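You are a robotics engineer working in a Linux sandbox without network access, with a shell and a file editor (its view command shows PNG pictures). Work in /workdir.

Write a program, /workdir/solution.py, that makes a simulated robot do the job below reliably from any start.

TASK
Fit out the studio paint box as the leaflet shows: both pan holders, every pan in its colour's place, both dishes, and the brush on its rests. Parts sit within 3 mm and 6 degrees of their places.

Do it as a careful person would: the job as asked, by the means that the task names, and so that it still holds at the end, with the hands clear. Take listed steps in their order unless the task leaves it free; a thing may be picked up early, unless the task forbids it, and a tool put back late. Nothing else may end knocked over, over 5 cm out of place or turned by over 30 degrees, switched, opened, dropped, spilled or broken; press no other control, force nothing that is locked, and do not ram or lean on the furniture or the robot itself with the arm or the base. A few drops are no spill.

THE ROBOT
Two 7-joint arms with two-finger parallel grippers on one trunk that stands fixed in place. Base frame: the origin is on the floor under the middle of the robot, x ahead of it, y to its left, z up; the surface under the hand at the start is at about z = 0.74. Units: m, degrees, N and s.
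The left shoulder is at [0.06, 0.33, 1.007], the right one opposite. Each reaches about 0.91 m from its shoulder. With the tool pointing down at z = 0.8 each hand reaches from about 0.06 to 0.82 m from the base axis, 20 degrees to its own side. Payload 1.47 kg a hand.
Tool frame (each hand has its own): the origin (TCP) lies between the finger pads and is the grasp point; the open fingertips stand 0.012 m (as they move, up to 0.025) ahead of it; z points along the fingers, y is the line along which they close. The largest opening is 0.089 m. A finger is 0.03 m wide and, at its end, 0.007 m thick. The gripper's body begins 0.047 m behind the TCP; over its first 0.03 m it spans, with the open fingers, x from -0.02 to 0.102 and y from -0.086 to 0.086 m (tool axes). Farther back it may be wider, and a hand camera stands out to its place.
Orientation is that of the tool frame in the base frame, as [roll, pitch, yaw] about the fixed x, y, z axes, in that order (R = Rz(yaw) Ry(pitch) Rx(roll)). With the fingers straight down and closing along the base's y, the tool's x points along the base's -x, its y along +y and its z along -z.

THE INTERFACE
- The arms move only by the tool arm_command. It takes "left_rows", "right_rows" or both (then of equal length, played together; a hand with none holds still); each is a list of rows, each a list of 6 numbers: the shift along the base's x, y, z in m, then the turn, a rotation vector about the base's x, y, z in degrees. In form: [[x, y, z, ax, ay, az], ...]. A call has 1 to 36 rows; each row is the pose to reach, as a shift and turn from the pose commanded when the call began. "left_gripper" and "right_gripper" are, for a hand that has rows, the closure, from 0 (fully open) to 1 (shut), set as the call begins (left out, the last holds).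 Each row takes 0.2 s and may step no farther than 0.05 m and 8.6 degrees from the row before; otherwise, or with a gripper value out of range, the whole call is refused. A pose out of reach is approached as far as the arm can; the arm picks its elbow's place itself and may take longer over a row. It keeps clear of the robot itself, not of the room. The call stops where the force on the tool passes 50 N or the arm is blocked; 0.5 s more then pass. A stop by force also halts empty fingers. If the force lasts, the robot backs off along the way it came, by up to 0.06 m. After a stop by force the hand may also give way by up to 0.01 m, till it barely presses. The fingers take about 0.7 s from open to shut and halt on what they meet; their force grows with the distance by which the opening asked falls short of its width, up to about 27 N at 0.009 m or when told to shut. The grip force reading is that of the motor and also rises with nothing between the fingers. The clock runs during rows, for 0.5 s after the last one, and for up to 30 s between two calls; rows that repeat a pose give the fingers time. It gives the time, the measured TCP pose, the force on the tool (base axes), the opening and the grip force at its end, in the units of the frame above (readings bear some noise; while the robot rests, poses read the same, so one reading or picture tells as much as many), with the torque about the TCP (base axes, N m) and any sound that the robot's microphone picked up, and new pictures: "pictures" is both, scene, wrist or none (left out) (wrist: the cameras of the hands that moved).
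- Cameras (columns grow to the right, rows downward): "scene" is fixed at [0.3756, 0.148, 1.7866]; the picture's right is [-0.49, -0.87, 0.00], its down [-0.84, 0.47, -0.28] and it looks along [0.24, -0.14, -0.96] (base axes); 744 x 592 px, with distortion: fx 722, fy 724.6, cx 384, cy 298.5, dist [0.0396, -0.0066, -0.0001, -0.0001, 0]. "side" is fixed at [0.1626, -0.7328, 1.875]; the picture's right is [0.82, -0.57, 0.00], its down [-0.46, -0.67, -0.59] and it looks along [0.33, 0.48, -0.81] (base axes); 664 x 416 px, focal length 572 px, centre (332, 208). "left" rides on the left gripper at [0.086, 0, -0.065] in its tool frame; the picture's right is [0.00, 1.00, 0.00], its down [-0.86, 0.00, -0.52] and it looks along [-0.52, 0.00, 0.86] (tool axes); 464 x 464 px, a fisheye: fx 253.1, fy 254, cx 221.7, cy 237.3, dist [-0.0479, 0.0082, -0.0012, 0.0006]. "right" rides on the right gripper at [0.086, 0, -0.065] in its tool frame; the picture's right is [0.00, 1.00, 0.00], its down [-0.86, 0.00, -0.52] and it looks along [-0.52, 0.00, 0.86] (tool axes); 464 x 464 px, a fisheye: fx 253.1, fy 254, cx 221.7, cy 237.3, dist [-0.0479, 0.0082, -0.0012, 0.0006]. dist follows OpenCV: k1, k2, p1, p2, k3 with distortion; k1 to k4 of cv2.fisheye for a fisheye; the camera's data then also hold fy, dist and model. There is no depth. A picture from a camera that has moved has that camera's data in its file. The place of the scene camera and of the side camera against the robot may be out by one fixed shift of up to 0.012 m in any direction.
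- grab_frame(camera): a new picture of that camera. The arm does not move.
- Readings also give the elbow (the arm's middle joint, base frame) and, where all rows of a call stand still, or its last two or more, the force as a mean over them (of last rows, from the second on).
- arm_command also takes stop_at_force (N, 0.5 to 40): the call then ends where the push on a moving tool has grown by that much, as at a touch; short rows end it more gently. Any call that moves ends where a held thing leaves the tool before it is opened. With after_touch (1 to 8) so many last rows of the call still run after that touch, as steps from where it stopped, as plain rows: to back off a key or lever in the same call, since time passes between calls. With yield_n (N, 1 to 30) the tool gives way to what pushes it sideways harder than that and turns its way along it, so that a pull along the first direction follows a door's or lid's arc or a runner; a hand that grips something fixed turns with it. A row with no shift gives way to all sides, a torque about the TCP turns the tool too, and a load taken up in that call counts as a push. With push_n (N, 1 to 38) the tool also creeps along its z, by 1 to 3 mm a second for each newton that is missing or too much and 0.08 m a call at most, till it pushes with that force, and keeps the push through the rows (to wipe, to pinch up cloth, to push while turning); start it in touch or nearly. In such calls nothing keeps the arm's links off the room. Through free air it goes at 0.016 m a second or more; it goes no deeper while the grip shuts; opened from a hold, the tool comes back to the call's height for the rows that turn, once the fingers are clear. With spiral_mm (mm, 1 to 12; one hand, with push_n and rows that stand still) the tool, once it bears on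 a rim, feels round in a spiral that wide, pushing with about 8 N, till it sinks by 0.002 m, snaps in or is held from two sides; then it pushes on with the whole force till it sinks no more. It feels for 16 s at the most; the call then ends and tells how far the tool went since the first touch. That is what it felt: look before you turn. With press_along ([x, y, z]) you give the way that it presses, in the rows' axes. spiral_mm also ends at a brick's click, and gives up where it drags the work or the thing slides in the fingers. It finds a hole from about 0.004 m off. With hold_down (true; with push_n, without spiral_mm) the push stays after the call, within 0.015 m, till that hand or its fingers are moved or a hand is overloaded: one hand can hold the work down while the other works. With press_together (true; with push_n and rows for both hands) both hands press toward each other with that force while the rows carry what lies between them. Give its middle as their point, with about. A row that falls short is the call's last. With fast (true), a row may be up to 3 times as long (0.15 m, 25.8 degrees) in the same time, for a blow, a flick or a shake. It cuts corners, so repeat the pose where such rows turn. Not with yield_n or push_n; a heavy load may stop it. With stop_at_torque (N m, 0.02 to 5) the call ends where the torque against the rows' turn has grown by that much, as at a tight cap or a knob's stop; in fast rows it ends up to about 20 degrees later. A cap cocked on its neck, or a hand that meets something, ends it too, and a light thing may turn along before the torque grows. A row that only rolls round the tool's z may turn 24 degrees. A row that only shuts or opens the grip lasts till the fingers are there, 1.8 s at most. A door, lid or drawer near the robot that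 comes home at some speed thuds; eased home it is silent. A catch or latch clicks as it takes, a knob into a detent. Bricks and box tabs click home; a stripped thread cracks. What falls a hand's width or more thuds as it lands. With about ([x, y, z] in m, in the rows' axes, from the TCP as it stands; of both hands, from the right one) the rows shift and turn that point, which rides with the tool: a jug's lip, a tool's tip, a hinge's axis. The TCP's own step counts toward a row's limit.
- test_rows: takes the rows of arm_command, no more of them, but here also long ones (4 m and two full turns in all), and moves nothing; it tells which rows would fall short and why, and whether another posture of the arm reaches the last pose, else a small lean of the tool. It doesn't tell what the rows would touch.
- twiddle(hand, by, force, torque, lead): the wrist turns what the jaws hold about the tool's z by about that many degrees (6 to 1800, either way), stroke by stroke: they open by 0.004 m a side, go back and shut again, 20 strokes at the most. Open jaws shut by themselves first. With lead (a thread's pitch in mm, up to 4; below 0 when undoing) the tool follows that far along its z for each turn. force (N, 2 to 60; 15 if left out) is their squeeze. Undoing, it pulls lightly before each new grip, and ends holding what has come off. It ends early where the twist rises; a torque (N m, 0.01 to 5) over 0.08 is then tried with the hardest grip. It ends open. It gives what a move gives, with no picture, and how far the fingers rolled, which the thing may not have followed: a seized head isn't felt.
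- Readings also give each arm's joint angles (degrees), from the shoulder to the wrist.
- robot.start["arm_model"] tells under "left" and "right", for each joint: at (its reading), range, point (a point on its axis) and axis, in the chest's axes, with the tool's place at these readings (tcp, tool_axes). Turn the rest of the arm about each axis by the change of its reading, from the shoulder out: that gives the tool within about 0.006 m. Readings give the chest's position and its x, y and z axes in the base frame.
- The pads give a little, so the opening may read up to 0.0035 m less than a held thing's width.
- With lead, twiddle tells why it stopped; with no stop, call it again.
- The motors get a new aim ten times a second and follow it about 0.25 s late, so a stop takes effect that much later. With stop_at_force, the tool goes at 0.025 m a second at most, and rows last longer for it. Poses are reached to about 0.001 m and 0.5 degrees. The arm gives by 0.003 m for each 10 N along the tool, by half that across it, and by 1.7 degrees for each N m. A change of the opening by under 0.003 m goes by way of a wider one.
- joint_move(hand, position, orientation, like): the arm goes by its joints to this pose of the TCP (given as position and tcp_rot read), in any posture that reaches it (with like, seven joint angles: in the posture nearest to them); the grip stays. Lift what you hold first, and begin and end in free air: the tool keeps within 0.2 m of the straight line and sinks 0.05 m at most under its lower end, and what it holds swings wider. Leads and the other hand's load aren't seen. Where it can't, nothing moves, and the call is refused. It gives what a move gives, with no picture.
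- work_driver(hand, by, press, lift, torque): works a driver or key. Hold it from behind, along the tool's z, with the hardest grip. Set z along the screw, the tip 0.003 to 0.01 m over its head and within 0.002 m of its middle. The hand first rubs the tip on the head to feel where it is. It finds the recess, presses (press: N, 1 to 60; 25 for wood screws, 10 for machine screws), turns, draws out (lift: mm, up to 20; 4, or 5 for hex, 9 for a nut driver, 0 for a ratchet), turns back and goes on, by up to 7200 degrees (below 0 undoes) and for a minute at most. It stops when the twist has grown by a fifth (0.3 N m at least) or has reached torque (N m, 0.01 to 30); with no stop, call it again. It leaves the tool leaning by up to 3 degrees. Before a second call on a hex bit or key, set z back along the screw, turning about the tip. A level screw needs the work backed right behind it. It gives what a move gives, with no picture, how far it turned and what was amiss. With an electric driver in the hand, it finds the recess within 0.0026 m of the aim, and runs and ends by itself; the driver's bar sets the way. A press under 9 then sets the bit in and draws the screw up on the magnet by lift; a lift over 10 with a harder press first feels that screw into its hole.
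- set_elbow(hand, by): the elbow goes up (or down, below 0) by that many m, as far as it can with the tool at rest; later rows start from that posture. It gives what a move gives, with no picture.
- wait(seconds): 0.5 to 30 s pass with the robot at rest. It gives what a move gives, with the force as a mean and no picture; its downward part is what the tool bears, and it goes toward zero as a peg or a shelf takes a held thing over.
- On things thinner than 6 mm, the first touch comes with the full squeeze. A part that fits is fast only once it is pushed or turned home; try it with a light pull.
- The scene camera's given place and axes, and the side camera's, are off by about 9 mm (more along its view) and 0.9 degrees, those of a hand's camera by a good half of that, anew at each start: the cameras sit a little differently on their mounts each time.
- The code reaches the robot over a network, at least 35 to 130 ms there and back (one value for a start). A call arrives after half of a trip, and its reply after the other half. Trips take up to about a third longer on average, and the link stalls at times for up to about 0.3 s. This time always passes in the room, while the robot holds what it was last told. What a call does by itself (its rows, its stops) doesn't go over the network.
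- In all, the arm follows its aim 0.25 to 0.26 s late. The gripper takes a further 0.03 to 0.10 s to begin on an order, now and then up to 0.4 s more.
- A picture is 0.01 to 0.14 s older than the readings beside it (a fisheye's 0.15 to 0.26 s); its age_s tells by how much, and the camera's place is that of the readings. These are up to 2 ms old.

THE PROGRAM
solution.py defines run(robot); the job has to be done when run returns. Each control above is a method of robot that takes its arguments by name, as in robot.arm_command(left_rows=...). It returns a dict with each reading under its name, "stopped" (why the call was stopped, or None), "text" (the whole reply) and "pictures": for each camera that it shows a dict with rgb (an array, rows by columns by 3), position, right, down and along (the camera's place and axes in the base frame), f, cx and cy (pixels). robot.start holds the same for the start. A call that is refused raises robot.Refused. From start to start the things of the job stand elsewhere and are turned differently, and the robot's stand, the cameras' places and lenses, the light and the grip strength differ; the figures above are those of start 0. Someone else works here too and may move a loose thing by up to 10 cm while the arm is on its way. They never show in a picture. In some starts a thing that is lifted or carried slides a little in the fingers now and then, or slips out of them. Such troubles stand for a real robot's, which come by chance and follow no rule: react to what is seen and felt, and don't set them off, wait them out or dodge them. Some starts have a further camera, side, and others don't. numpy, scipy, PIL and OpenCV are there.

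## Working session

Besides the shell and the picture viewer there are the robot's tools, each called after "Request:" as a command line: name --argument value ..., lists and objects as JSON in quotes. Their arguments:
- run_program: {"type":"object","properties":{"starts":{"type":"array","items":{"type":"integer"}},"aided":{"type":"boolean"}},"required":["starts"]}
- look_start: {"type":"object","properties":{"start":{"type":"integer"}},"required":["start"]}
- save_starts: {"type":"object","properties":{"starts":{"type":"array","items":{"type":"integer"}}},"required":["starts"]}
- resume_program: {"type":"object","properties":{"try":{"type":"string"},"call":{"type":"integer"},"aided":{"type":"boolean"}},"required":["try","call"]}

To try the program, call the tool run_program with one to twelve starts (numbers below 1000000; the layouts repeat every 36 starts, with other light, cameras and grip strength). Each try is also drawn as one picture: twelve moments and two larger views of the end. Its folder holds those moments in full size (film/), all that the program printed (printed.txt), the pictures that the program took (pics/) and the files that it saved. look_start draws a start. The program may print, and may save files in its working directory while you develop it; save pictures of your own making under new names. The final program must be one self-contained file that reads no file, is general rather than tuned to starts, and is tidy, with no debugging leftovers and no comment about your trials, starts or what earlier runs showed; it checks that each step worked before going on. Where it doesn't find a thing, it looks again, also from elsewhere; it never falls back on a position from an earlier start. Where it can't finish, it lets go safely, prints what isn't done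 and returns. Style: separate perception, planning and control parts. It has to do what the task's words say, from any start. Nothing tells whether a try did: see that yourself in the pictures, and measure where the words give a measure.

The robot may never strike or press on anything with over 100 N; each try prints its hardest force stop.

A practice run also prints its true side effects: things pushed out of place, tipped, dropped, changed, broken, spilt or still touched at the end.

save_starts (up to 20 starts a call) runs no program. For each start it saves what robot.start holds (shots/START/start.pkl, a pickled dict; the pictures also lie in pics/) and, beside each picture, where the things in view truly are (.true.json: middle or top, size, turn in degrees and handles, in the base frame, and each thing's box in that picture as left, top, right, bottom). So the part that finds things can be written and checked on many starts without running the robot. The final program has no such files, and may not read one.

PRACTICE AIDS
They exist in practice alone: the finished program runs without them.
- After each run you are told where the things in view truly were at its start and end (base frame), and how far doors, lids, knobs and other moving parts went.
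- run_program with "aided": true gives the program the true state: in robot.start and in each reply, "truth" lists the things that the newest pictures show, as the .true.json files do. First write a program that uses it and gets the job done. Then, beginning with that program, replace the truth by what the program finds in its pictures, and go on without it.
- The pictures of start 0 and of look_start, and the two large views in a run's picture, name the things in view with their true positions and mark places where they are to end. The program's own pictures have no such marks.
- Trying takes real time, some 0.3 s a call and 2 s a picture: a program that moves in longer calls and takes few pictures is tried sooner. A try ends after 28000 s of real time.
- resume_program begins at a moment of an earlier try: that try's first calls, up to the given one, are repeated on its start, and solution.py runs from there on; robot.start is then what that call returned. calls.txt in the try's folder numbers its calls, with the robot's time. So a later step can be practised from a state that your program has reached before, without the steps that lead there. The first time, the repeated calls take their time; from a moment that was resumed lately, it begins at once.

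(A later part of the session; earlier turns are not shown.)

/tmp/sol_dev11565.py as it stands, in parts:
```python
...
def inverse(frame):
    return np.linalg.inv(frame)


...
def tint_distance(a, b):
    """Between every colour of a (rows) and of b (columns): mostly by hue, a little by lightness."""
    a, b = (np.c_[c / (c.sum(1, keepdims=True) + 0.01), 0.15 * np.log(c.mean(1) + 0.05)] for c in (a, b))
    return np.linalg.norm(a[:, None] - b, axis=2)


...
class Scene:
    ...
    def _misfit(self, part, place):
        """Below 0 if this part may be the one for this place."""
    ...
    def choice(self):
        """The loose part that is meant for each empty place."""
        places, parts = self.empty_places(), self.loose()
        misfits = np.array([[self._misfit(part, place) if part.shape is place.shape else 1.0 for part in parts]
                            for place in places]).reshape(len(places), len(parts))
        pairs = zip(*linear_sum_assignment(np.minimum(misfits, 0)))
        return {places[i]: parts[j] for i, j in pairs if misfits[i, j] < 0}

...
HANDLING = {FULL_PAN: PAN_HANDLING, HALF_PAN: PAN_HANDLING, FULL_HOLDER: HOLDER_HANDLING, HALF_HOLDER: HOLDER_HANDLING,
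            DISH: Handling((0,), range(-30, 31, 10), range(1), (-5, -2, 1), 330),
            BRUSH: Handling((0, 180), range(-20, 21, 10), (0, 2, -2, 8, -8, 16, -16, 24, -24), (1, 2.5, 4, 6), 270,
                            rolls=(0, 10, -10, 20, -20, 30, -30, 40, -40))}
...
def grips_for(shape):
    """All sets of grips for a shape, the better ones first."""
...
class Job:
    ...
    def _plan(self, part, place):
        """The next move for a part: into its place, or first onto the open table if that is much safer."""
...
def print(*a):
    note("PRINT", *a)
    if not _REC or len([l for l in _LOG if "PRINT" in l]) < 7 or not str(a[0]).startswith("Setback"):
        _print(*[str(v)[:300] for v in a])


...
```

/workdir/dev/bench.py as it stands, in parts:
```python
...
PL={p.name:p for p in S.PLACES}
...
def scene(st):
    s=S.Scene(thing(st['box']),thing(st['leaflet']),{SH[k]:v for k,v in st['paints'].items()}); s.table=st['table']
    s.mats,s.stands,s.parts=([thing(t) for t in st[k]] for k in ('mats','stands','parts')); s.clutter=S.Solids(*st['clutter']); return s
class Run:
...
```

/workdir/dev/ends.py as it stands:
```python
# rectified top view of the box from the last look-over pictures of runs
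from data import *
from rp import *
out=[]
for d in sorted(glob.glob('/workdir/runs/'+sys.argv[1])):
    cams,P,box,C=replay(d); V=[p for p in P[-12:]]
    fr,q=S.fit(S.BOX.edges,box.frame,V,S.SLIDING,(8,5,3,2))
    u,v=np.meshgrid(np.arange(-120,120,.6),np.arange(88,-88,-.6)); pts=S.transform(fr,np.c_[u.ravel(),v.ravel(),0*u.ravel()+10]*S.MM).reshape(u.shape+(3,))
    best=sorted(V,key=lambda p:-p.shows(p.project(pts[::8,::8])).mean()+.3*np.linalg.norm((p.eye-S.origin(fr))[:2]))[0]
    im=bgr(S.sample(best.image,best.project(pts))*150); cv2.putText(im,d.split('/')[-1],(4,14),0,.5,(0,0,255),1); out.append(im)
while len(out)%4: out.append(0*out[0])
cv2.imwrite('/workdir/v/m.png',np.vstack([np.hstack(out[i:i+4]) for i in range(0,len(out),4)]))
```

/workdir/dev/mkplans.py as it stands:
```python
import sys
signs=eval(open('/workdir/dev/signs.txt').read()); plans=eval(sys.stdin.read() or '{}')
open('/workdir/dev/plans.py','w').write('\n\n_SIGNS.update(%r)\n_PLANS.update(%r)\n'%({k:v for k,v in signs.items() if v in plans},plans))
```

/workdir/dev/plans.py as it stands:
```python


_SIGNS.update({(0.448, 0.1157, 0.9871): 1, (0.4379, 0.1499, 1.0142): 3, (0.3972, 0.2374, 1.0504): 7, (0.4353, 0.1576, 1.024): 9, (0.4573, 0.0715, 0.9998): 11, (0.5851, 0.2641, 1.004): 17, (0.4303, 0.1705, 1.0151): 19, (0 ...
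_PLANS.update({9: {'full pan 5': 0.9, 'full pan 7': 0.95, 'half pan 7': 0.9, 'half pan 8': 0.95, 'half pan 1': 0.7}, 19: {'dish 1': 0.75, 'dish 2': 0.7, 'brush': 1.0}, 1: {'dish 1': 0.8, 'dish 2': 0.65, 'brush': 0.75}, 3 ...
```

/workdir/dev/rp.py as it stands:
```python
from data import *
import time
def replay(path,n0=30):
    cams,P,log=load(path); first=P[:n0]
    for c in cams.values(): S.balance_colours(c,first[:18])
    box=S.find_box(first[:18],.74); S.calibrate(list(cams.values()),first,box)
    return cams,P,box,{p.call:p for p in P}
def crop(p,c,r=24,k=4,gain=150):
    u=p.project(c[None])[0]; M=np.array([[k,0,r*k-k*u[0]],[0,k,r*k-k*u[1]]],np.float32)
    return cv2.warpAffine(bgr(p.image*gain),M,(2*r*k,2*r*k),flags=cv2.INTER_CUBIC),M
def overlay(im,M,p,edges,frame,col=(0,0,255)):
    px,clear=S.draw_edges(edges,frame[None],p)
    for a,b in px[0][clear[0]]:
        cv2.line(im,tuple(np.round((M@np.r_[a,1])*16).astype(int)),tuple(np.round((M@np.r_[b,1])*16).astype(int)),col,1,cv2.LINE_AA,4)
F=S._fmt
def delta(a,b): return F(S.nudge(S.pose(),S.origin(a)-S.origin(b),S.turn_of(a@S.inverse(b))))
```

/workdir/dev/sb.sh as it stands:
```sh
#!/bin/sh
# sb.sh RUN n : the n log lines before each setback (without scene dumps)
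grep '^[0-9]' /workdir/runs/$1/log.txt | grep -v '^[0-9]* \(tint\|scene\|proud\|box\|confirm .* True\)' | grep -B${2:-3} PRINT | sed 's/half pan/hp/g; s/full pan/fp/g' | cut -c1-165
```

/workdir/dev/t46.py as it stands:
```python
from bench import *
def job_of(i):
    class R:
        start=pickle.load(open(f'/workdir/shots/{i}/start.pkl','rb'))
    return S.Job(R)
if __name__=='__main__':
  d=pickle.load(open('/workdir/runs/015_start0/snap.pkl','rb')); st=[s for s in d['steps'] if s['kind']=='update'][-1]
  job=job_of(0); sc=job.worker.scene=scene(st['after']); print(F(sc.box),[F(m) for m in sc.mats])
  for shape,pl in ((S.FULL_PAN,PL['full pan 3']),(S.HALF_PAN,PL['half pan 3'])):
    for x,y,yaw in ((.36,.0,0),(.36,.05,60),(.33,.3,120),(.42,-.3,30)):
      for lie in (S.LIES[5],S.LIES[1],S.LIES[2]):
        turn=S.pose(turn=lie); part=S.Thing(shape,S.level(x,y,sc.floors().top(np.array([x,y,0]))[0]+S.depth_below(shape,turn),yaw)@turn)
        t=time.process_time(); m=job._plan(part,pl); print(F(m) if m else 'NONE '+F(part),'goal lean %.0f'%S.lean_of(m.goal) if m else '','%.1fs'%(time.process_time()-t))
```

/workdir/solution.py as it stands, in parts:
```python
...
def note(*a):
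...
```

```bash
cd /workdir/dev; sleep 120; tail -n1 /tmp/s1.txt | cut -c1-100; tail -n1 /tmp/s2.txt | cut -c1-100; cat > t65.py <<'E'
from bench import *
from t46 import job_of
R=Run('021_start1'); job=job_of(1)
st=[s for s in R.steps if s['kind']=='match_again'][-1]
sc=job.worker.scene=scene(st['after']); part=sc.choice()[PL['brush']]; print(F(part),F(S.inverse(sc.box.frame)@part.frame))
for offs in ((32,-32),(40,-40),(44,-44),(48,-48),(52,-52)):
    S.HANDLING[S.BRUSH].offsets=offs; S.HANDLING[S.BRUSH].least=.2; S.grips_for.cache_clear()
    m=job._plan(part,PL['brush']); print(offs,F(m) if m else None)
E
python t65.py 2>&1 | tail -8 | cut -c1-200; cat > t66.py <<'E'
from bench import *
from t46 import job_of
R=Run('021_start17'); job=job_of(17)
for st in R.steps:
  if st['kind']=='match_again' and st['call'] in (380,467,519):
    sc=job.worker.scene=scene(st['after']); part=sc.parts[-1]; print(st['call'],F(part),part.tint.round(2),sc._misfit(part,PL['half pan 1']),S.tint_distance(part.tint[None],sc.paints[S.HALF_PAN]).round(2))
    m=job._plan(part,PL['half pan 1']); print(F(m) if m else None)
E
python t66.py 2>&1 | tail -8 | cut -c1-200
```

```text
021_start1 113 597 598
<brush 527.2,6.2,763.1 y172 l0 q0.79> [-66.4 27.5 5.9|0.0 0.0 -5.1]
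(32, -32) None
(40, -40) None
(44, -44) None
(48, -48) left <brush 527.2,6.2,763.1 y172 l0 q0.79> -> aside[400.0 -120.0 745.4|0.0 0.0 177.4] w10/16 lean10 cost17.04 tip[-48.   0.  -6.]
(52, -52) right <brush 527.2,6.2,763.1 y172 l0 q0.79> -> aside[400.0 -120.0 745.4|0.0 0.0 177.4] w10/24 lean0 cost17.02 tip[-52.   0.  -4.]
Traceback (most recent call last):
  File "/workdir/dev/t66.py", line 3, in <module>
    R=Run('021_start17'); job=job_of(17)
  File "/workdir/dev/bench.py", line 12, in __init__
    s.name=name; s.start=int(name.split('start')[1]); d=pickle.load(open(f'/workdir/runs/{name}/snap.pkl','rb')); s.steps=d['steps']
                                                                    ~~~~^^^^^^^^^^^^^^^^^^^^^^^^^^^^^^^^^^^^^^^
FileNotFoundError: [Errno 2] No such file or directory: '/workdir/runs/021_start17/snap.pkl'
```

```bash
cd /workdir; pgrep -af snap.py | cut -c1-140; ls runs/021_start17/; cat dev/snap.py | head -40
```

```text
11684 timeout 560 python dev/snap.py 021_start17 v/src_021
calls.txt
film
film.png
log.txt
pics
printed.txt
rec.pkl
solution.py
"""Replay a recorded run with the source that made it; save the scene before each perception step."""
import sys,pickle,glob,importlib.util,os,numpy as np,cv2
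run,srcdir=sys.argv[1],sys.argv[2]
src=''.join(open(f).read() for f in sorted(glob.glob(srcdir+'/*.py'))+['/workdir/dev/hook.py']+glob.glob(srcdir+'/99_plans.txt'))
path='/tmp/snap%d.py'%os.getpid(); open(path,'w').write(src)
spec=importlib.util.spec_from_file_location('old',path); S=importlib.util.module_from_spec(spec); sys.modules['old']=S; spec.loader.exec_module(S)
cv2.setNumThreads(1)
f=open(f'/workdir/runs/{run}/rec.pkl','rb'); log=[]
while True:
    try: log.append(pickle.load(f))
    except EOFError: break
def unpack(rep):
    rep=dict(rep)
    if rep.get('pictures'): rep['pictures']={k:dict(v,rgb=cv2.imdecode(v['rgb'],1)) for k,v in rep['pictures'].items()}
    return rep
class Done(BaseException): pass
class Fake:
    class Refused(Exception): pass
    def __init__(s): s.n=0; s.start=unpack(log[0][2])
    def __getattr__(s,name):
        def call(**kw):
            s.n+=1
            if s.n>=len(log) or log[s.n][0]!=name or set(kw)!=set(log[s.n][1]): print('diverged/end at',s.n,len(log)); raise Done
            if 'refused' in log[s.n][2]: raise s.Refused(log[s.n][2]['refused'])
            return unpack(log[s.n][2])
        return call
R=Fake(); out=[]
def th(t): return (t.shape.name,t.frame.copy(),float(t.quality),t.tint,t.seat and t.seat.name,t.inspected)
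def state(s): return dict(box=th(s.box),leaflet=th(s.leaflet),paints={k.name:v for k,v in s.paints.items()},table=s.table,mats=[th(t) for t in s.mats],stands=[th(t) for t in s.stands],parts=[th(t) for t in s.parts],clutter=(s.clutter.frames,s.clutter.halves))
oi=S.Picture.__init__
def init(s,*a): oi(s,*a); s.call=R.n
S.Picture.__init__=init
def conv(s,a):
    if isinstance(a,S.Thing): return ('box',) if a is s.box else ('part',s.parts.index(a))
    if isinstance(a,S.Place): return ('place',a.name)
    if isinstance(a,S.Picture): return ('picture',a.call)
    if isinstance(a,S.Solids): return ('solids',a.frames,a.halves)
    if isinstance(a,list): return ('pictures',[p.call for p in a])
    return ('value',a)
depth=[0]
```

```bash
cd /workdir; sleep 45; ls runs/021_start17/snap.pkl 2>/dev/null || { pgrep -f "snap.py 021_start17" >/dev/null && echo running; }; echo '{}' | python dev/mkplans.py; sh dev/build.sh; cp -r src v/src_022; cp dev/plans.py v/src_022/99_plans.txt; cat dev/build.sh; cat > dev/final.sh <<'E'
#!/bin/sh
# final.sh OUT : the program without the dev notes and hook
cat /workdir/src/*.py | grep -v '^ *note(' | python -c "import sys; sys.stdout.write(sys.stdin.read().rstrip() + '\n')" > ${1:-/workdir/solution.py}
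E
sh dev/final.sh /tmp/final.py; awk 'length>120{print FILENAME": "FNR": "length}' src/*.py; python -m pyflakes /tmp/final.py 2>&1 | head; wc /tmp/final.py
```

```text
running
#!/bin/sh
cd /workdir; cat src/*.py dev/hook.py dev/plans.py > solution.py; python -c "import solution"
src/24_find.py: 137: 121
src/26_pans.py: 8: 121
src/28_scene.py: 139: 122
src/50_job.py: 305: 122
python3.13: No module named pyflakes
  2330  13624 114624 /tmp/final.py
```

Request:
run_program --starts '[41,42,43,44,45,46,47,48,49,50]'

```text
start 41: the program ran to its end; ended at 852 s after 301 calls; force stops 0; side effects: none; picture: runs/022_start41/film.png
truly, at the start (base frame, m): studio paint box middle [0.53, 0.032, 0.755], turned -7.0 degrees; full pan holder middle [0.678, 0.262, 0.77], turned -90.0 degrees; yellow full pan middle [0.39, 0.3, 0.745], turned -25.0 degrees; orange full pan middle [0.723, 0.096, 0.745], turned -105.0 degrees; red full pan middle [0.837, 0.333, 0.745], turned -1.0 degrees; pink full pan middle [0.562, 0.161, 0.754], turned 146.0 degrees; purple full pan middle [0.41, 0.165, 0.745], turned -169.0 degrees; blue full pan middle [0.634, 0.241, 0.754], turned -103.0 degrees; green full pan middle [0.615, 0.204, 0.754], turned 85.0 degrees; half pan holder middle [0.74, 0.262, 0.77], turned -90.0 degrees; cream half pan middle [0.658, -0.101, 0.745], turned -164.0 degrees; gold half pan middle [0.697, -0.326, 0.754], turned -108.0 degrees; brown half pan middle [0.672, -0.291, 0.754], turned -160.0 degrees; green half pan middle [0.722, -0.415, 0.745], turned 35.0 degrees; teal half pan middle [0.538, -0.237, 0.754], turned 171.0 degrees; blue half pan middle [0.489, -0.21, 0.745], turned 66.0 degrees
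truly, at the end (base frame, m): studio paint box middle [0.53, 0.032, 0.755], turned -7.0 degrees; full pan holder middle [0.537, 0.088, 0.765], turned -7.0 degrees; yellow full pan middle [0.459, 0.098, 0.763], turned -7.0 degrees; orange full pan middle [0.485, 0.094, 0.763], turned 173.0 degrees; red full pan middle [0.511, 0.092, 0.763], turned -7.0 degrees; pink full pan middle [0.537, 0.088, 0.763], turned 173.0 degrees; purple full pan middle [0.564, 0.085, 0.763], turned 173.0 degrees; blue full pan middle [0.59, 0.082, 0.763], turned -7.0 degrees; green full pan middle [0.616, 0.079, 0.763], turned 173.0 degrees; half pan holder middle [0.531, 0.037, 0.765], turned -7.0 degrees; cream half pan middle [0.451, 0.047, 0.763], turned 173.0 degrees; gold half pan middle [0.474, 0.044, 0.763], turned -7.0 degrees; brown half pan middle [0.497, 0.041, 0.763], turned 173.0 degrees; green half pan middle [0.519, 0.038, 0.763], turned -8.0 degrees; teal half pan middle [0.543, 0.035, 0.763], turned 173.0 degrees; blue half pan middle [0.566, 0.033, 0.763], turned -7.0 degrees
Setback: the right hand stopped short (stopped in row 11 (right hand): the held thing left the tool; the commanded pose is now the measured one).
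The paint box is fitted out.
calls 302 real 901s cpu 104s

start 42: the program ran to its end; ended at 913 s after 316 calls; force stops 0; side effects: none; picture: runs/022_start42/film.png
truly, at the start (base frame, m): studio paint box middle [0.555, -0.003, 0.755], turned -91.0 degrees; full pan holder middle [0.678, 0.262, 0.77], turned -90.0 degrees; yellow full pan middle [0.831, 0.334, 0.745], turned 72.0 degrees; orange full pan middle [0.628, 0.272, 0.754], turned -133.0 degrees; red full pan middle [0.47, 0.304, 0.745], turned -126.0 degrees; pink full pan middle [0.714, 0.297, 0.754], turned 152.0 degrees; purple full pan middle [0.772, 0.256, 0.745], turned -84.0 degrees; blue full pan middle [0.453, 0.372, 0.745], turned -27.0 degrees; green full pan middle [0.482, 0.204, 0.745], turned -84.0 degrees; half pan holder middle [0.74, 0.262, 0.77], turned -90.0 degrees; cream half pan middle [0.724, -0.117, 0.745], turned -139.0 degrees; gold half pan middle [0.774, -0.281, 0.745], turned 137.0 degrees; brown half pan middle [0.674, -0.162, 0.754], turned 124.0 degrees; green half pan middle [0.532, -0.237, 0.754], turned -166.0 degrees; teal half pan middle [0.429, -0.392, 0.745], turned 134.0 degrees; blue half pan middle [0.704, 0.085, 0.745], turned -8.0 degrees
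truly, at the end (base frame, m): studio paint box middle [0.555, -0.003, 0.755], turned -91.0 degrees; full pan holder middle [0.611, -0.004, 0.765], turned -91.0 degrees; yellow full pan middle [0.612, 0.075, 0.763], turned 89.0 degrees; orange full pan middle [0.611, 0.049, 0.763], turned 89.0 degrees; red full pan middle [0.611, 0.022, 0.763], turned 90.0 degrees; pink full pan middle [0.611, -0.005, 0.763], turned 89.0 degrees; purple full pan middle [0.611, -0.03, 0.763], turned -91.0 degrees; blue full pan middle [0.61, -0.057, 0.763], turned -90.0 degrees; green full pan middle [0.61, -0.083, 0.763], turned -91.0 degrees; half pan holder middle [0.56, -0.004, 0.765], turned -91.0 degrees; cream half pan middle [0.561, 0.078, 0.763], turned -91.0 degrees; gold half pan middle [0.561, 0.055, 0.763], turned -91.0 degrees; brown half pan middle [0.56, 0.032, 0.763], turned -91.0 degrees; green half pan middle [0.56, 0.008, 0.763], turned -92.0 degrees; teal half pan middle [0.56, -0.015, 0.763], turned -91.0 degrees; blue half pan middle [0.56, -0.038, 0.763], turned -90.0 degrees
Setback: the half pan is not where it was seen.
The paint box is fitted out.
calls 317 real 930s cpu 125s

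start 43: the program ran to its end; ended at 967 s after 337 calls; force stops 0; side effects: none; picture: runs/022_start43/film.png
truly, at the start (base frame, m): studio paint box middle [0.606, 0.053, 0.755], turned -177.0 degrees; full pan holder middle [0.728, 0.312, 0.77], turned -90.0 degrees; yellow full pan middle [0.596, 0.284, 0.754], turned 60.0 degrees; orange full pan middle [0.69, 0.396, 0.754], turned -95.0 degrees; red full pan middle [0.682, 0.495, 0.745], turned -176.0 degrees; pink full pan middle [0.443, 0.303, 0.745], turned -97.0 degrees; purple full pan middle [0.729, 0.438, 0.75], turned 45.0 degrees; blue full pan middle [0.722, 0.181, 0.745], turned 93.0 degrees; green full pan middle [0.542, 0.486, 0.745], turned -169.0 degrees; half pan holder middle [0.79, 0.312, 0.77], turned -90.0 degrees; cream half pan middle [0.537, -0.164, 0.745], turned 60.0 degrees; gold half pan middle [0.796, -0.312, 0.754], turned 90.0 degrees; brown half pan middle [0.698, -0.078, 0.745], turned -101.0 degrees; green half pan middle [0.6, -0.223, 0.754], turned -111.0 degrees; teal half pan middle [0.611, -0.323, 0.754], turned 45.0 degrees; blue half pan middle [0.671, -0.197, 0.754], turned -176.0 degrees
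truly, at the end (base frame, m): studio paint box middle [0.606, 0.054, 0.755], turned -177.0 degrees; full pan holder middle [0.609, -0.002, 0.765], turned 3.0 degrees; yellow full pan middle [0.689, 0.002, 0.763], turned 3.0 degrees; orange full pan middle [0.662, 0.0, 0.763], turned 3.0 degrees; red full pan middle [0.636, -0.001, 0.763], turned -177.0 degrees; pink full pan middle [0.609, -0.002, 0.763], turned 3.0 degrees; purple full pan middle [0.583, -0.004, 0.763], turned 3.0 degrees; blue full pan middle [0.557, -0.006, 0.763], turned 3.0 degrees; green full pan middle [0.53, -0.007, 0.763], turned -177.0 degrees; half pan holder middle [0.606, 0.048, 0.765], turned -177.0 degrees; cream half pan middle [0.688, 0.053, 0.763], turned -177.0 degrees; gold half pan middle [0.665, 0.051, 0.763], turned -177.0 degrees; brown half pan middle [0.641, 0.05, 0.763], turned 3.0 degrees; green half pan middle [0.618, 0.049, 0.763], turned -177.0 degrees; teal half pan middle [0.595, 0.048, 0.763], turned 3.0 degrees; blue half pan middle [0.572, 0.046, 0.763], turned -177.0 degrees
Setback: the left hand stopped short (stopped in row 7 (left hand): the held thing left the tool; the commanded pose is now the measured one).
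The paint box is fitted out.
calls 338 real 961s cpu 131s

start 44: the program ran to its end; ended at 1039 s after 343 calls; force stops 0; side effects: none; picture: runs/022_start44/film.png
truly, at the start (base frame, m): studio paint box middle [0.571, 0.104, 0.755], turned -98.0 degrees; full pan holder middle [0.678, 0.362, 0.77], turned -90.0 degrees; yellow full pan middle [0.721, 0.15, 0.745], turned 116.0 degrees; orange full pan middle [0.606, 0.334, 0.754], turned 150.0 degrees; red full pan middle [0.704, 0.215, 0.745], turned -79.0 degrees; pink full pan middle [0.454, 0.356, 0.745], turned 129.0 degrees; purple full pan middle [0.69, 0.486, 0.751], turned -23.0 degrees; blue full pan middle [0.433, 0.537, 0.745], turned -36.0 degrees; green full pan middle [0.617, 0.494, 0.749], turned 102.0 degrees; half pan holder middle [0.74, 0.362, 0.77], turned -90.0 degrees; cream half pan middle [0.794, -0.17, 0.745], turned 16.0 degrees; gold half pan middle [0.648, -0.221, 0.754], turned -34.0 degrees; brown half pan middle [0.402, -0.307, 0.745], turned 131.0 degrees; green half pan middle [0.647, -0.269, 0.754], turned 84.0 degrees; teal half pan middle [0.617, -0.074, 0.754], turned 98.0 degrees; blue half pan middle [0.484, -0.285, 0.745], turned 11.0 degrees
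truly, at the end (base frame, m): studio paint box middle [0.571, 0.104, 0.755], turned -98.0 degrees; full pan holder middle [0.626, 0.096, 0.765], turned 82.0 degrees; yellow full pan middle [0.637, 0.174, 0.763], turned -98.0 degrees; orange full pan middle [0.633, 0.148, 0.763], turned -98.0 degrees; red full pan middle [0.63, 0.122, 0.763], turned 82.0 degrees; pink full pan middle [0.626, 0.096, 0.763], turned -98.0 degrees; purple full pan middle [0.623, 0.069, 0.763], turned 82.0 degrees; blue full pan middle [0.619, 0.043, 0.763], turned -98.0 degrees; green full pan middle [0.615, 0.017, 0.763], turned -98.0 degrees; half pan holder middle [0.576, 0.103, 0.765], turned 82.0 degrees; cream half pan middle [0.588, 0.183, 0.763], turned -98.0 degrees; gold half pan middle [0.584, 0.16, 0.763], turned 82.0 degrees; brown half pan middle [0.581, 0.137, 0.763], turned -98.0 degrees; green half pan middle [0.578, 0.114, 0.763], turned -98.0 degrees; teal half pan middle [0.575, 0.091, 0.763], turned -98.0 degrees; blue half pan middle [0.572, 0.068, 0.763], turned 82.0 degrees
The paint box is fitted out.
calls 344 real 974s cpu 96s

start 45: the program ran to its end; ended at 974 s after 341 calls; force stops 0; side effects: none; picture: runs/022_start45/film.png
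truly, at the start (base frame, m): studio paint box middle [0.505, -0.059, 0.755], turned 167.0 degrees; full pan holder middle [0.678, 0.212, 0.77], turned -90.0 degrees; yellow full pan middle [0.388, 0.234, 0.745], turned -47.0 degrees; orange full pan middle [0.768, 0.23, 0.749], turned -91.0 degrees; red full pan middle [0.836, 0.225, 0.745], turned 121.0 degrees; pink full pan middle [0.521, 0.129, 0.752], turned 91.0 degrees; purple full pan middle [0.642, 0.389, 0.745], turned 161.0 degrees; blue full pan middle [0.475, 0.31, 0.745], turned 110.0 degrees; green full pan middle [0.735, -0.075, 0.745], turned -1.0 degrees; half pan holder middle [0.743, 0.212, 0.77], turned -91.0 degrees; cream half pan middle [0.727, -0.155, 0.745], turned 61.0 degrees; gold half pan middle [0.64, -0.438, 0.745], turned 92.0 degrees; brown half pan middle [0.668, -0.002, 0.745], turned -25.0 degrees; green half pan middle [0.601, -0.254, 0.754], turned 162.0 degrees; teal half pan middle [0.726, -0.441, 0.749], turned 166.0 degrees; blue half pan middle [0.421, -0.357, 0.745], turned -106.0 degrees
truly, at the end (base frame, m): studio paint box middle [0.505, -0.059, 0.755], turned 167.0 degrees; full pan holder middle [0.492, -0.113, 0.765], turned -13.0 degrees; yellow full pan middle [0.569, -0.132, 0.763], turned -13.0 degrees; orange full pan middle [0.543, -0.125, 0.763], turned 167.0 degrees; red full pan middle [0.518, -0.119, 0.763], turned -13.0 degrees; pink full pan middle [0.492, -0.114, 0.763], turned 167.0 degrees; purple full pan middle [0.467, -0.108, 0.763], turned 167.0 degrees; blue full pan middle [0.441, -0.102, 0.763], turned 167.0 degrees; green full pan middle [0.415, -0.096, 0.763], turned -13.0 degrees; half pan holder middle [0.504, -0.064, 0.765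], turned -13.0 degrees; cream half pan middle [0.583, -0.083, 0.763], turned -13.0 degrees; gold half pan middle [0.56, -0.077, 0.763], turned -13.0 degrees; brown half pan middle [0.538, -0.072, 0.763], turned -13.0 degrees; green half pan middle [0.515, -0.067, 0.763], turned 167.0 degrees; teal half pan middle [0.493, -0.061, 0.763], turned 167.0 degrees; blue half pan middle [0.47, -0.056, 0.763], turned -13.0 degrees
Setback: the full pan is not where it was seen.
The paint box is fitted out.
calls 342 real 1022s cpu 142s

start 46: the program ran to its end; ended at 892 s after 315 calls; force stops 0; side effects: none; picture: runs/022_start46/film.png
truly, at the start (base frame, m): studio paint box middle [0.57, -0.096, 0.755], turned -90.0 degrees; full pan holder middle [0.678, 0.162, 0.77], turned -90.0 degrees; yellow full pan middle [0.604, 0.066, 0.754], turned -112.0 degrees; orange full pan middle [0.816, 0.19, 0.745], turned 82.0 degrees; red full pan middle [0.525, 0.287, 0.749], turned 118.0 degrees; pink full pan middle [0.773, 0.241, 0.745], turned 108.0 degrees; purple full pan middle [0.695, -0.145, 0.745], turned -36.0 degrees; blue full pan middle [0.625, 0.261, 0.754], turned 138.0 degrees; green full pan middle [0.459, 0.194, 0.745], turned 81.0 degrees; half pan holder middle [0.74, 0.162, 0.77], turned -90.0 degrees; cream half pan middle [0.631, -0.377, 0.754], turned -89.0 degrees; gold half pan middle [0.457, -0.282, 0.745], turned 110.0 degrees; brown half pan middle [0.419, -0.189, 0.745], turned -59.0 degrees; green half pan middle [0.668, -0.368, 0.754], turned -117.0 degrees; teal half pan middle [0.767, -0.448, 0.745], turned 179.0 degrees; blue half pan middle [0.685, -0.216, 0.745], turned -87.0 degrees
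truly, at the end (base frame, m): studio paint box middle [0.569, -0.097, 0.755], turned -90.0 degrees; full pan holder middle [0.625, -0.097, 0.765], turned -90.0 degrees; yellow full pan middle [0.625, -0.018, 0.763], turned -90.0 degrees; orange full pan middle [0.625, -0.044, 0.763], turned 90.0 degrees; red full pan middle [0.625, -0.071, 0.763], turned 90.0 degrees; pink full pan middle [0.625, -0.097, 0.763], turned 90.0 degrees; purple full pan middle [0.625, -0.123, 0.763], turned 90.0 degrees; blue full pan middle [0.624, -0.15, 0.763], turned 90.0 degrees; green full pan middle [0.625, -0.176, 0.763], turned 90.0 degrees; half pan holder middle [0.574, -0.097, 0.765], turned -90.0 degrees; cream half pan middle [0.574, -0.016, 0.763], turned -90.0 degrees; gold half pan middle [0.574, -0.039, 0.763], turned -90.0 degrees; brown half pan middle [0.574, -0.062, 0.763], turned -90.0 degrees; green half pan middle [0.574, -0.086, 0.763], turned -91.0 degrees; teal half pan middle [0.574, -0.108, 0.763], turned 90.0 degrees; blue half pan middle [0.574, -0.131, 0.763], turned -90.0 degrees
The paint box is fitted out.
calls 316 real 842s cpu 102s

start 47: the program ran to its end; ended at 1127 s after 384 calls; force stops 0; side effects: none; picture: runs/022_start47/film.png
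truly, at the start (base frame, m): studio paint box middle [0.615, -0.064, 0.755], turned -91.0 degrees; full pan holder middle [0.728, 0.212, 0.77], turned -90.0 degrees; yellow full pan middle [0.431, 0.107, 0.745], turned 7.0 degrees; orange full pan middle [0.873, 0.237, 0.745], turned -140.0 degrees; red full pan middle [0.654, 0.387, 0.745], turned -159.0 degrees; pink full pan middle [0.475, 0.341, 0.745], turned 116.0 degrees; purple full pan middle [0.466, 0.173, 0.745], turned -61.0 degrees; blue full pan middle [0.733, 0.082, 0.749], turned 139.0 degrees; green full pan middle [0.65, 0.093, 0.752], turned 6.0 degrees; half pan holder middle [0.79, 0.212, 0.77], turned -90.0 degrees; cream half pan middle [0.714, -0.296, 0.754], turned -120.0 degrees; gold half pan middle [0.627, -0.306, 0.754], turned -128.0 degrees; brown half pan middle [0.667, -0.281, 0.754], turned -55.0 degrees; green half pan middle [0.773, -0.413, 0.754], turned 146.0 degrees; teal half pan middle [0.794, -0.163, 0.745], turned 93.0 degrees; blue half pan middle [0.754, -0.127, 0.745], turned 65.0 degrees
truly, at the end (base frame, m): studio paint box middle [0.615, -0.064, 0.755], turned -91.0 degrees; full pan holder middle [0.67, -0.064, 0.765], turned -91.0 degrees; yellow full pan middle [0.672, 0.015, 0.763], turned -91.0 degrees; orange full pan middle [0.671, -0.012, 0.763], turned -91.0 degrees; red full pan middle [0.67, -0.038, 0.763], turned 89.0 degrees; pink full pan middle [0.67, -0.064, 0.763], turned 89.0 degrees; purple full pan middle [0.669, -0.09, 0.763], turned -91.0 degrees; blue full pan middle [0.669, -0.117, 0.763], turned 88.0 degrees; green full pan middle [0.669, -0.143, 0.763], turned 89.0 degrees; half pan holder middle [0.62, -0.063, 0.765], turned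 89.0 degrees; cream half pan middle [0.622, 0.018, 0.763], turned -91.0 degrees; gold half pan middle [0.621, -0.005, 0.763], turned -91.0 degrees; brown half pan middle [0.62, -0.028, 0.763], turned 89.0 degrees; green half pan middle [0.62, -0.051, 0.763], turned -91.0 degrees; teal half pan middle [0.619, -0.075, 0.763], turned 89.0 degrees; blue half pan middle [0.62, -0.098, 0.763], turned 89.0 degrees
The paint box is fitted out.
calls 385 real 1073s cpu 126s

start 48: the program ran to its end; ended at 862 s after 292 calls; force stops 0; side effects: none; picture: runs/022_start48/film.png
truly, at the start (base frame, m): studio paint box middle [0.479, -0.007, 0.755], turned 3.0 degrees; full pan holder middle [0.678, 0.262, 0.77], turned -90.0 degrees; yellow full pan middle [0.638, 0.041, 0.745], turned -115.0 degrees; orange full pan middle [0.561, 0.266, 0.754], turned 77.0 degrees; red full pan middle [0.397, 0.298, 0.745], turned 74.0 degrees; pink full pan middle [0.366, 0.187, 0.745], turned 39.0 degrees; purple full pan middle [0.724, -0.004, 0.745], turned -42.0 degrees; blue full pan middle [0.606, 0.411, 0.745], turned -48.0 degrees; green full pan middle [0.511, 0.437, 0.745], turned -40.0 degrees; half pan holder middle [0.74, 0.262, 0.77], turned -90.0 degrees; cream half pan middle [0.677, -0.09, 0.745], turned 96.0 degrees; gold half pan middle [0.572, -0.406, 0.745], turned -174.0 degrees; brown half pan middle [0.734, -0.368, 0.754], turned 10.0 degrees; green half pan middle [0.557, -0.298, 0.754], turned 167.0 degrees; teal half pan middle [0.487, -0.264, 0.745], turned 141.0 degrees; blue half pan middle [0.581, -0.201, 0.754], turned 104.0 degrees
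truly, at the end (base frame, m): studio paint box middle [0.478, -0.005, 0.755], turned 3.0 degrees; full pan holder middle [0.475, 0.05, 0.765], turned 3.0 degrees; yellow full pan middle [0.396, 0.046, 0.763], turned 4.0 degrees; orange full pan middle [0.422, 0.048, 0.763], turned -176.0 degrees; red full pan middle [0.449, 0.049, 0.763], turned 3.0 degrees; pink full pan middle [0.475, 0.05, 0.763], turned 3.0 degrees; purple full pan middle [0.501, 0.052, 0.763], turned 3.0 degrees; blue full pan middle [0.528, 0.053, 0.763], turned -177.0 degrees; green full pan middle [0.554, 0.055, 0.763], turned 2.0 degrees; half pan holder middle [0.478, 0.0, 0.765], turned 3.0 degrees; cream half pan middle [0.397, -0.004, 0.763], turned -177.0 degrees; gold half pan middle [0.42, -0.003, 0.763], turned 3.0 degrees; brown half pan middle [0.444, -0.002, 0.763], turned 3.0 degrees; green half pan middle [0.466, -0.001, 0.763], turned -177.0 degrees; teal half pan middle [0.49, 0.001, 0.763], turned -177.0 degrees; blue half pan middle [0.513, 0.002, 0.763], turned -177.0 degrees
Setback: the full pan is not where it was seen.
The paint box is fitted out.
calls 293 real 928s cpu 132s

start 49: the program ran to its end; ended at 840 s after 300 calls; force stops 0; side effects: none; picture: runs/022_start49/film.png
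truly, at the start (base frame, m): studio paint box middle [0.53, -0.041, 0.755], turned 89.0 degrees; full pan holder middle [0.728, 0.212, 0.77], turned -90.0 degrees; yellow full pan middle [0.864, 0.303, 0.745], turned -98.0 degrees; orange full pan middle [0.668, -0.063, 0.745], turned 167.0 degrees; red full pan middle [0.46, 0.362, 0.745], turned 159.0 degrees; pink full pan middle [0.686, -0.113, 0.745], turned 37.0 degrees; purple full pan middle [0.584, 0.395, 0.745], turned 152.0 degrees; blue full pan middle [0.454, 0.165, 0.745], turned 111.0 degrees; green full pan middle [0.52, 0.178, 0.745], turned 115.0 degrees; half pan holder middle [0.79, 0.212, 0.77], turned -90.0 degrees; cream half pan middle [0.528, -0.335, 0.745], turned 28.0 degrees; gold half pan middle [0.677, -0.188, 0.745], turned -89.0 degrees; brown half pan middle [0.714, -0.389, 0.754], turned -67.0 degrees; green half pan middle [0.446, -0.328, 0.745], turned 8.0 degrees; teal half pan middle [0.601, -0.291, 0.754], turned -116.0 degrees; blue half pan middle [0.672, -0.252, 0.754], turned -106.0 degrees
truly, at the end (base frame, m): studio paint box middle [0.529, -0.041, 0.755], turned 89.0 degrees; full pan holder middle [0.473, -0.04, 0.765], turned -91.0 degrees; yellow full pan middle [0.472, -0.118, 0.763], turned -91.0 degrees; orange full pan middle [0.472, -0.092, 0.763], turned -91.0 degrees; red full pan middle [0.472, -0.066, 0.763], turned 89.0 degrees; pink full pan middle [0.473, -0.039, 0.763], turned 89.0 degrees; purple full pan middle [0.474, -0.014, 0.763], turned 89.0 degrees; blue full pan middle [0.473, 0.013, 0.763], turned 89.0 degrees; green full pan middle [0.474, 0.04, 0.763], turned 90.0 degrees; half pan holder middle [0.524, -0.04, 0.765], turned 89.0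 degrees; cream half pan middle [0.523, -0.121, 0.763], turned 89.0 degrees; gold half pan middle [0.523, -0.098, 0.763], turned -92.0 degrees; brown half pan middle [0.524, -0.075, 0.763], turned 89.0 degrees; green half pan middle [0.525, -0.052, 0.763], turned 90.0 degrees; teal half pan middle [0.525, -0.028, 0.763], turned -90.0 degrees; blue half pan middle [0.525, -0.006, 0.763], turned -90.0 degrees
The paint box is fitted out.
calls 301 real 811s cpu 84s

start 50: the program ran to its end; ended at 900 s after 317 calls; force stops 0; side effects: none; picture: runs/022_start50/film.png
truly, at the start (base frame, m): studio paint box middle [0.646, -0.033, 0.755], turned 11.0 degrees; full pan holder middle [0.728, 0.212, 0.77], turned -90.0 degrees; yellow full pan middle [0.732, 0.369, 0.745], turned -95.0 degrees; orange full pan middle [0.759, 0.174, 0.754], turned -163.0 degrees; red full pan middle [0.542, 0.382, 0.745], turned 156.0 degrees; pink full pan middle [0.86, 0.216, 0.745], turned -100.0 degrees; purple full pan middle [0.683, 0.236, 0.754], turned -47.0 degrees; blue full pan middle [0.479, 0.299, 0.745], turned 9.0 degrees; green full pan middle [0.428, 0.101, 0.745], turned 11.0 degrees; half pan holder middle [0.79, 0.212, 0.77], turned -90.0 degrees; cream half pan middle [0.535, -0.454, 0.745], turned 58.0 degrees; gold half pan middle [0.5, -0.313, 0.745], turned 2.0 degrees; brown half pan middle [0.654, -0.314, 0.754], turned -142.0 degrees; green half pan middle [0.526, -0.41, 0.745], turned 15.0 degrees; teal half pan middle [0.735, -0.409, 0.754], turned -152.0 degrees; blue half pan middle [0.601, -0.166, 0.745], turned 100.0 degrees
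truly, at the end (base frame, m): studio paint box middle [0.646, -0.033, 0.755], turned 11.0 degrees; full pan holder middle [0.636, 0.022, 0.765], turned 11.0 degrees; yellow full pan middle [0.558, 0.008, 0.763], turned 11.0 degrees; orange full pan middle [0.584, 0.012, 0.763], turned -169.0 degrees; red full pan middle [0.611, 0.018, 0.763], turned -169.0 degrees; pink full pan middle [0.636, 0.022, 0.763], turned -169.0 degrees; purple full pan middle [0.662, 0.027, 0.763], turned 11.0 degrees; blue full pan middle [0.688, 0.033, 0.763], turned 11.0 degrees; green full pan middle [0.714, 0.038, 0.763], turned 11.0 degrees; half pan holder middle [0.646, -0.027, 0.765], turned 11.0 degrees; cream half pan middle [0.566, -0.042, 0.763], turned -169.0 degrees; gold half pan middle [0.589, -0.038, 0.763], turned 11.0 degrees; brown half pan middle [0.611, -0.034, 0.763], turned -169.0 degrees; green half pan middle [0.634, -0.029, 0.763], turned 10.0 degrees; teal half pan middle [0.657, -0.025, 0.763], turned -169.0 degrees; blue half pan middle [0.68, -0.02, 0.763], turned -169.0 degrees
The paint box is fitted out.
calls 318 real 922s cpu 125s
```

```bash
cd /workdir
cd dev; python ends.py '022_*' 2>&1 | tail -3; ls ../runs/021_start17/snap.pkl; cd ..; for s in 42 45 48; do sh dev/sb.sh 022_start$s 3 | grep -B3 Setback | cut -c1-150; done
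```

```text
../runs/021_start17/snap.pkl
217 track hp holder [-0.0 -0.7 0.0|0.0 0.0 -0.1] 0.86
217 carry left <hp 704.1,85.6,744.3 y-7 l0 q0.88> -> hp 6 w19/33 lean0 cost0.17 tip[-6. -0.  0.]
219 track hp [-3.5 0.7 0.0|0.0 0.0 2.2] -0.01
219 PRINT Setback: the hp is not where it was seen.
140 again <fp 520.9,129.1,751.6 y90 l37 q0.62> <fp 520.9,128.8,751.8 y91 l35 q0.72>
140 carry left <fp 520.9,128.8,751.8 y91 l35 q0.72> -> aside[310.0 0.0 749.0|-14.9 1.7 -13.0] w19/33 lean5 cost0.60 tip[ 9.  -0.  -1.5]
142 track fp [2.8 3.3 0.0|0.0 0.0 0.9] -0.03
142 PRINT Setback: the fp is not where it was seen.
94 track fp holder [0.6 0.2 0.0|0.0 0.0 0.1] 0.95
94 carry left <fp 560.8,266.2,753.2 y77 l0 q0.82> -> fp 2 w30/44 lean0 cost0.11 tip[-3.  0.  0.]
95 track fp [-0.6 4.3 0.0|0.0 0.0 10.3] -0.10
95 PRINT Setback: the fp is not where it was seen.
```

View /workdir/v/m.png

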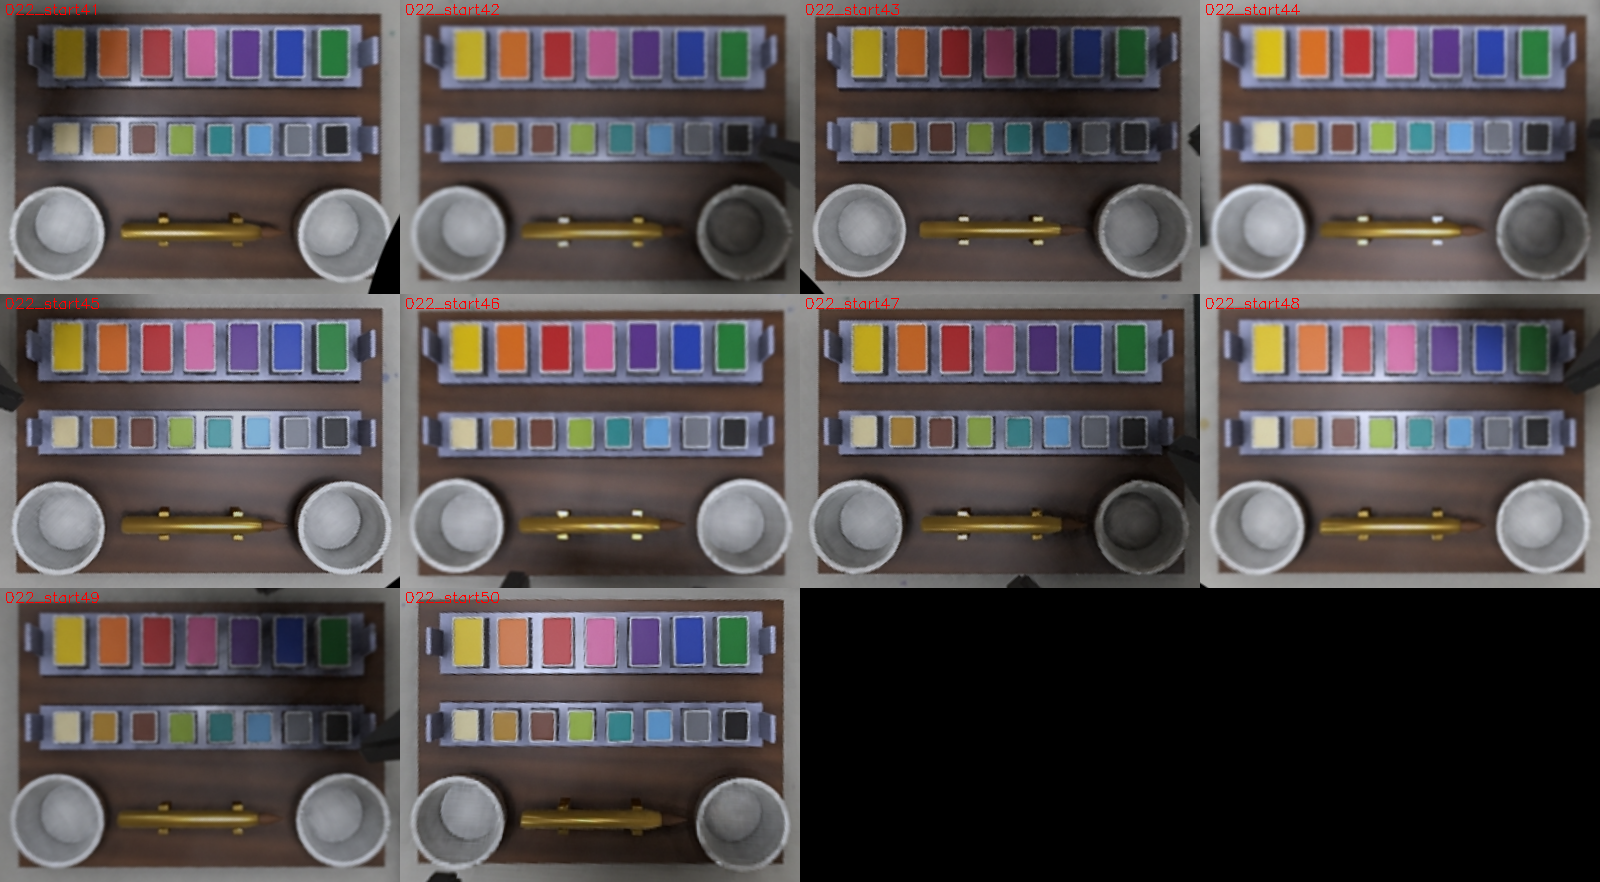

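```bash
cd /workdir/dev; python t66.py 2>&1 | tail -8 | cut -c1-200
```

```text
380 <half pan 760.4,-266.5,751.7 y50 l40 q0.50> [0.77 0.69 0.51] -0.03874644848571018 [[0.08 0.1  0.1  0.14 0.29 0.27 0.12 0.15]]
right <half pan 760.4,-266.5,751.7 y50 l40 q0.50> -> aside[340.0 0.0 748.4|-27.8 20.7 103.8] w19/33 lean32 cost2.58 tip[-9.  0. -0.]
467 <half pan 760.6,-266.5,751.9 y51 l41 q0.46> [0.72 0.66 0.48] 0.024741412021451692 [[0.09 0.1  0.09 0.14 0.28 0.27 0.12 0.14]]
right <half pan 760.6,-266.5,751.9 y51 l41 q0.46> -> aside[340.0 0.0 748.4|-27.8 20.8 103.7] w19/33 lean34 cost3.00 tip[-9.   0.   1.5]
519 <half pan 760.8,-266.3,751.8 y51 l39 q0.49> [0.74 0.68 0.5 ] -0.021639339648889422 [[0.08 0.1  0.1  0.14 0.28 0.26 0.12 0.15]]
right <half pan 760.8,-266.3,751.8 y51 l39 q0.49> -> aside[340.0 0.0 748.4|-27.8 20.7 103.9] w19/33 lean33 cost2.60 tip[-9.  0. -0.]
```

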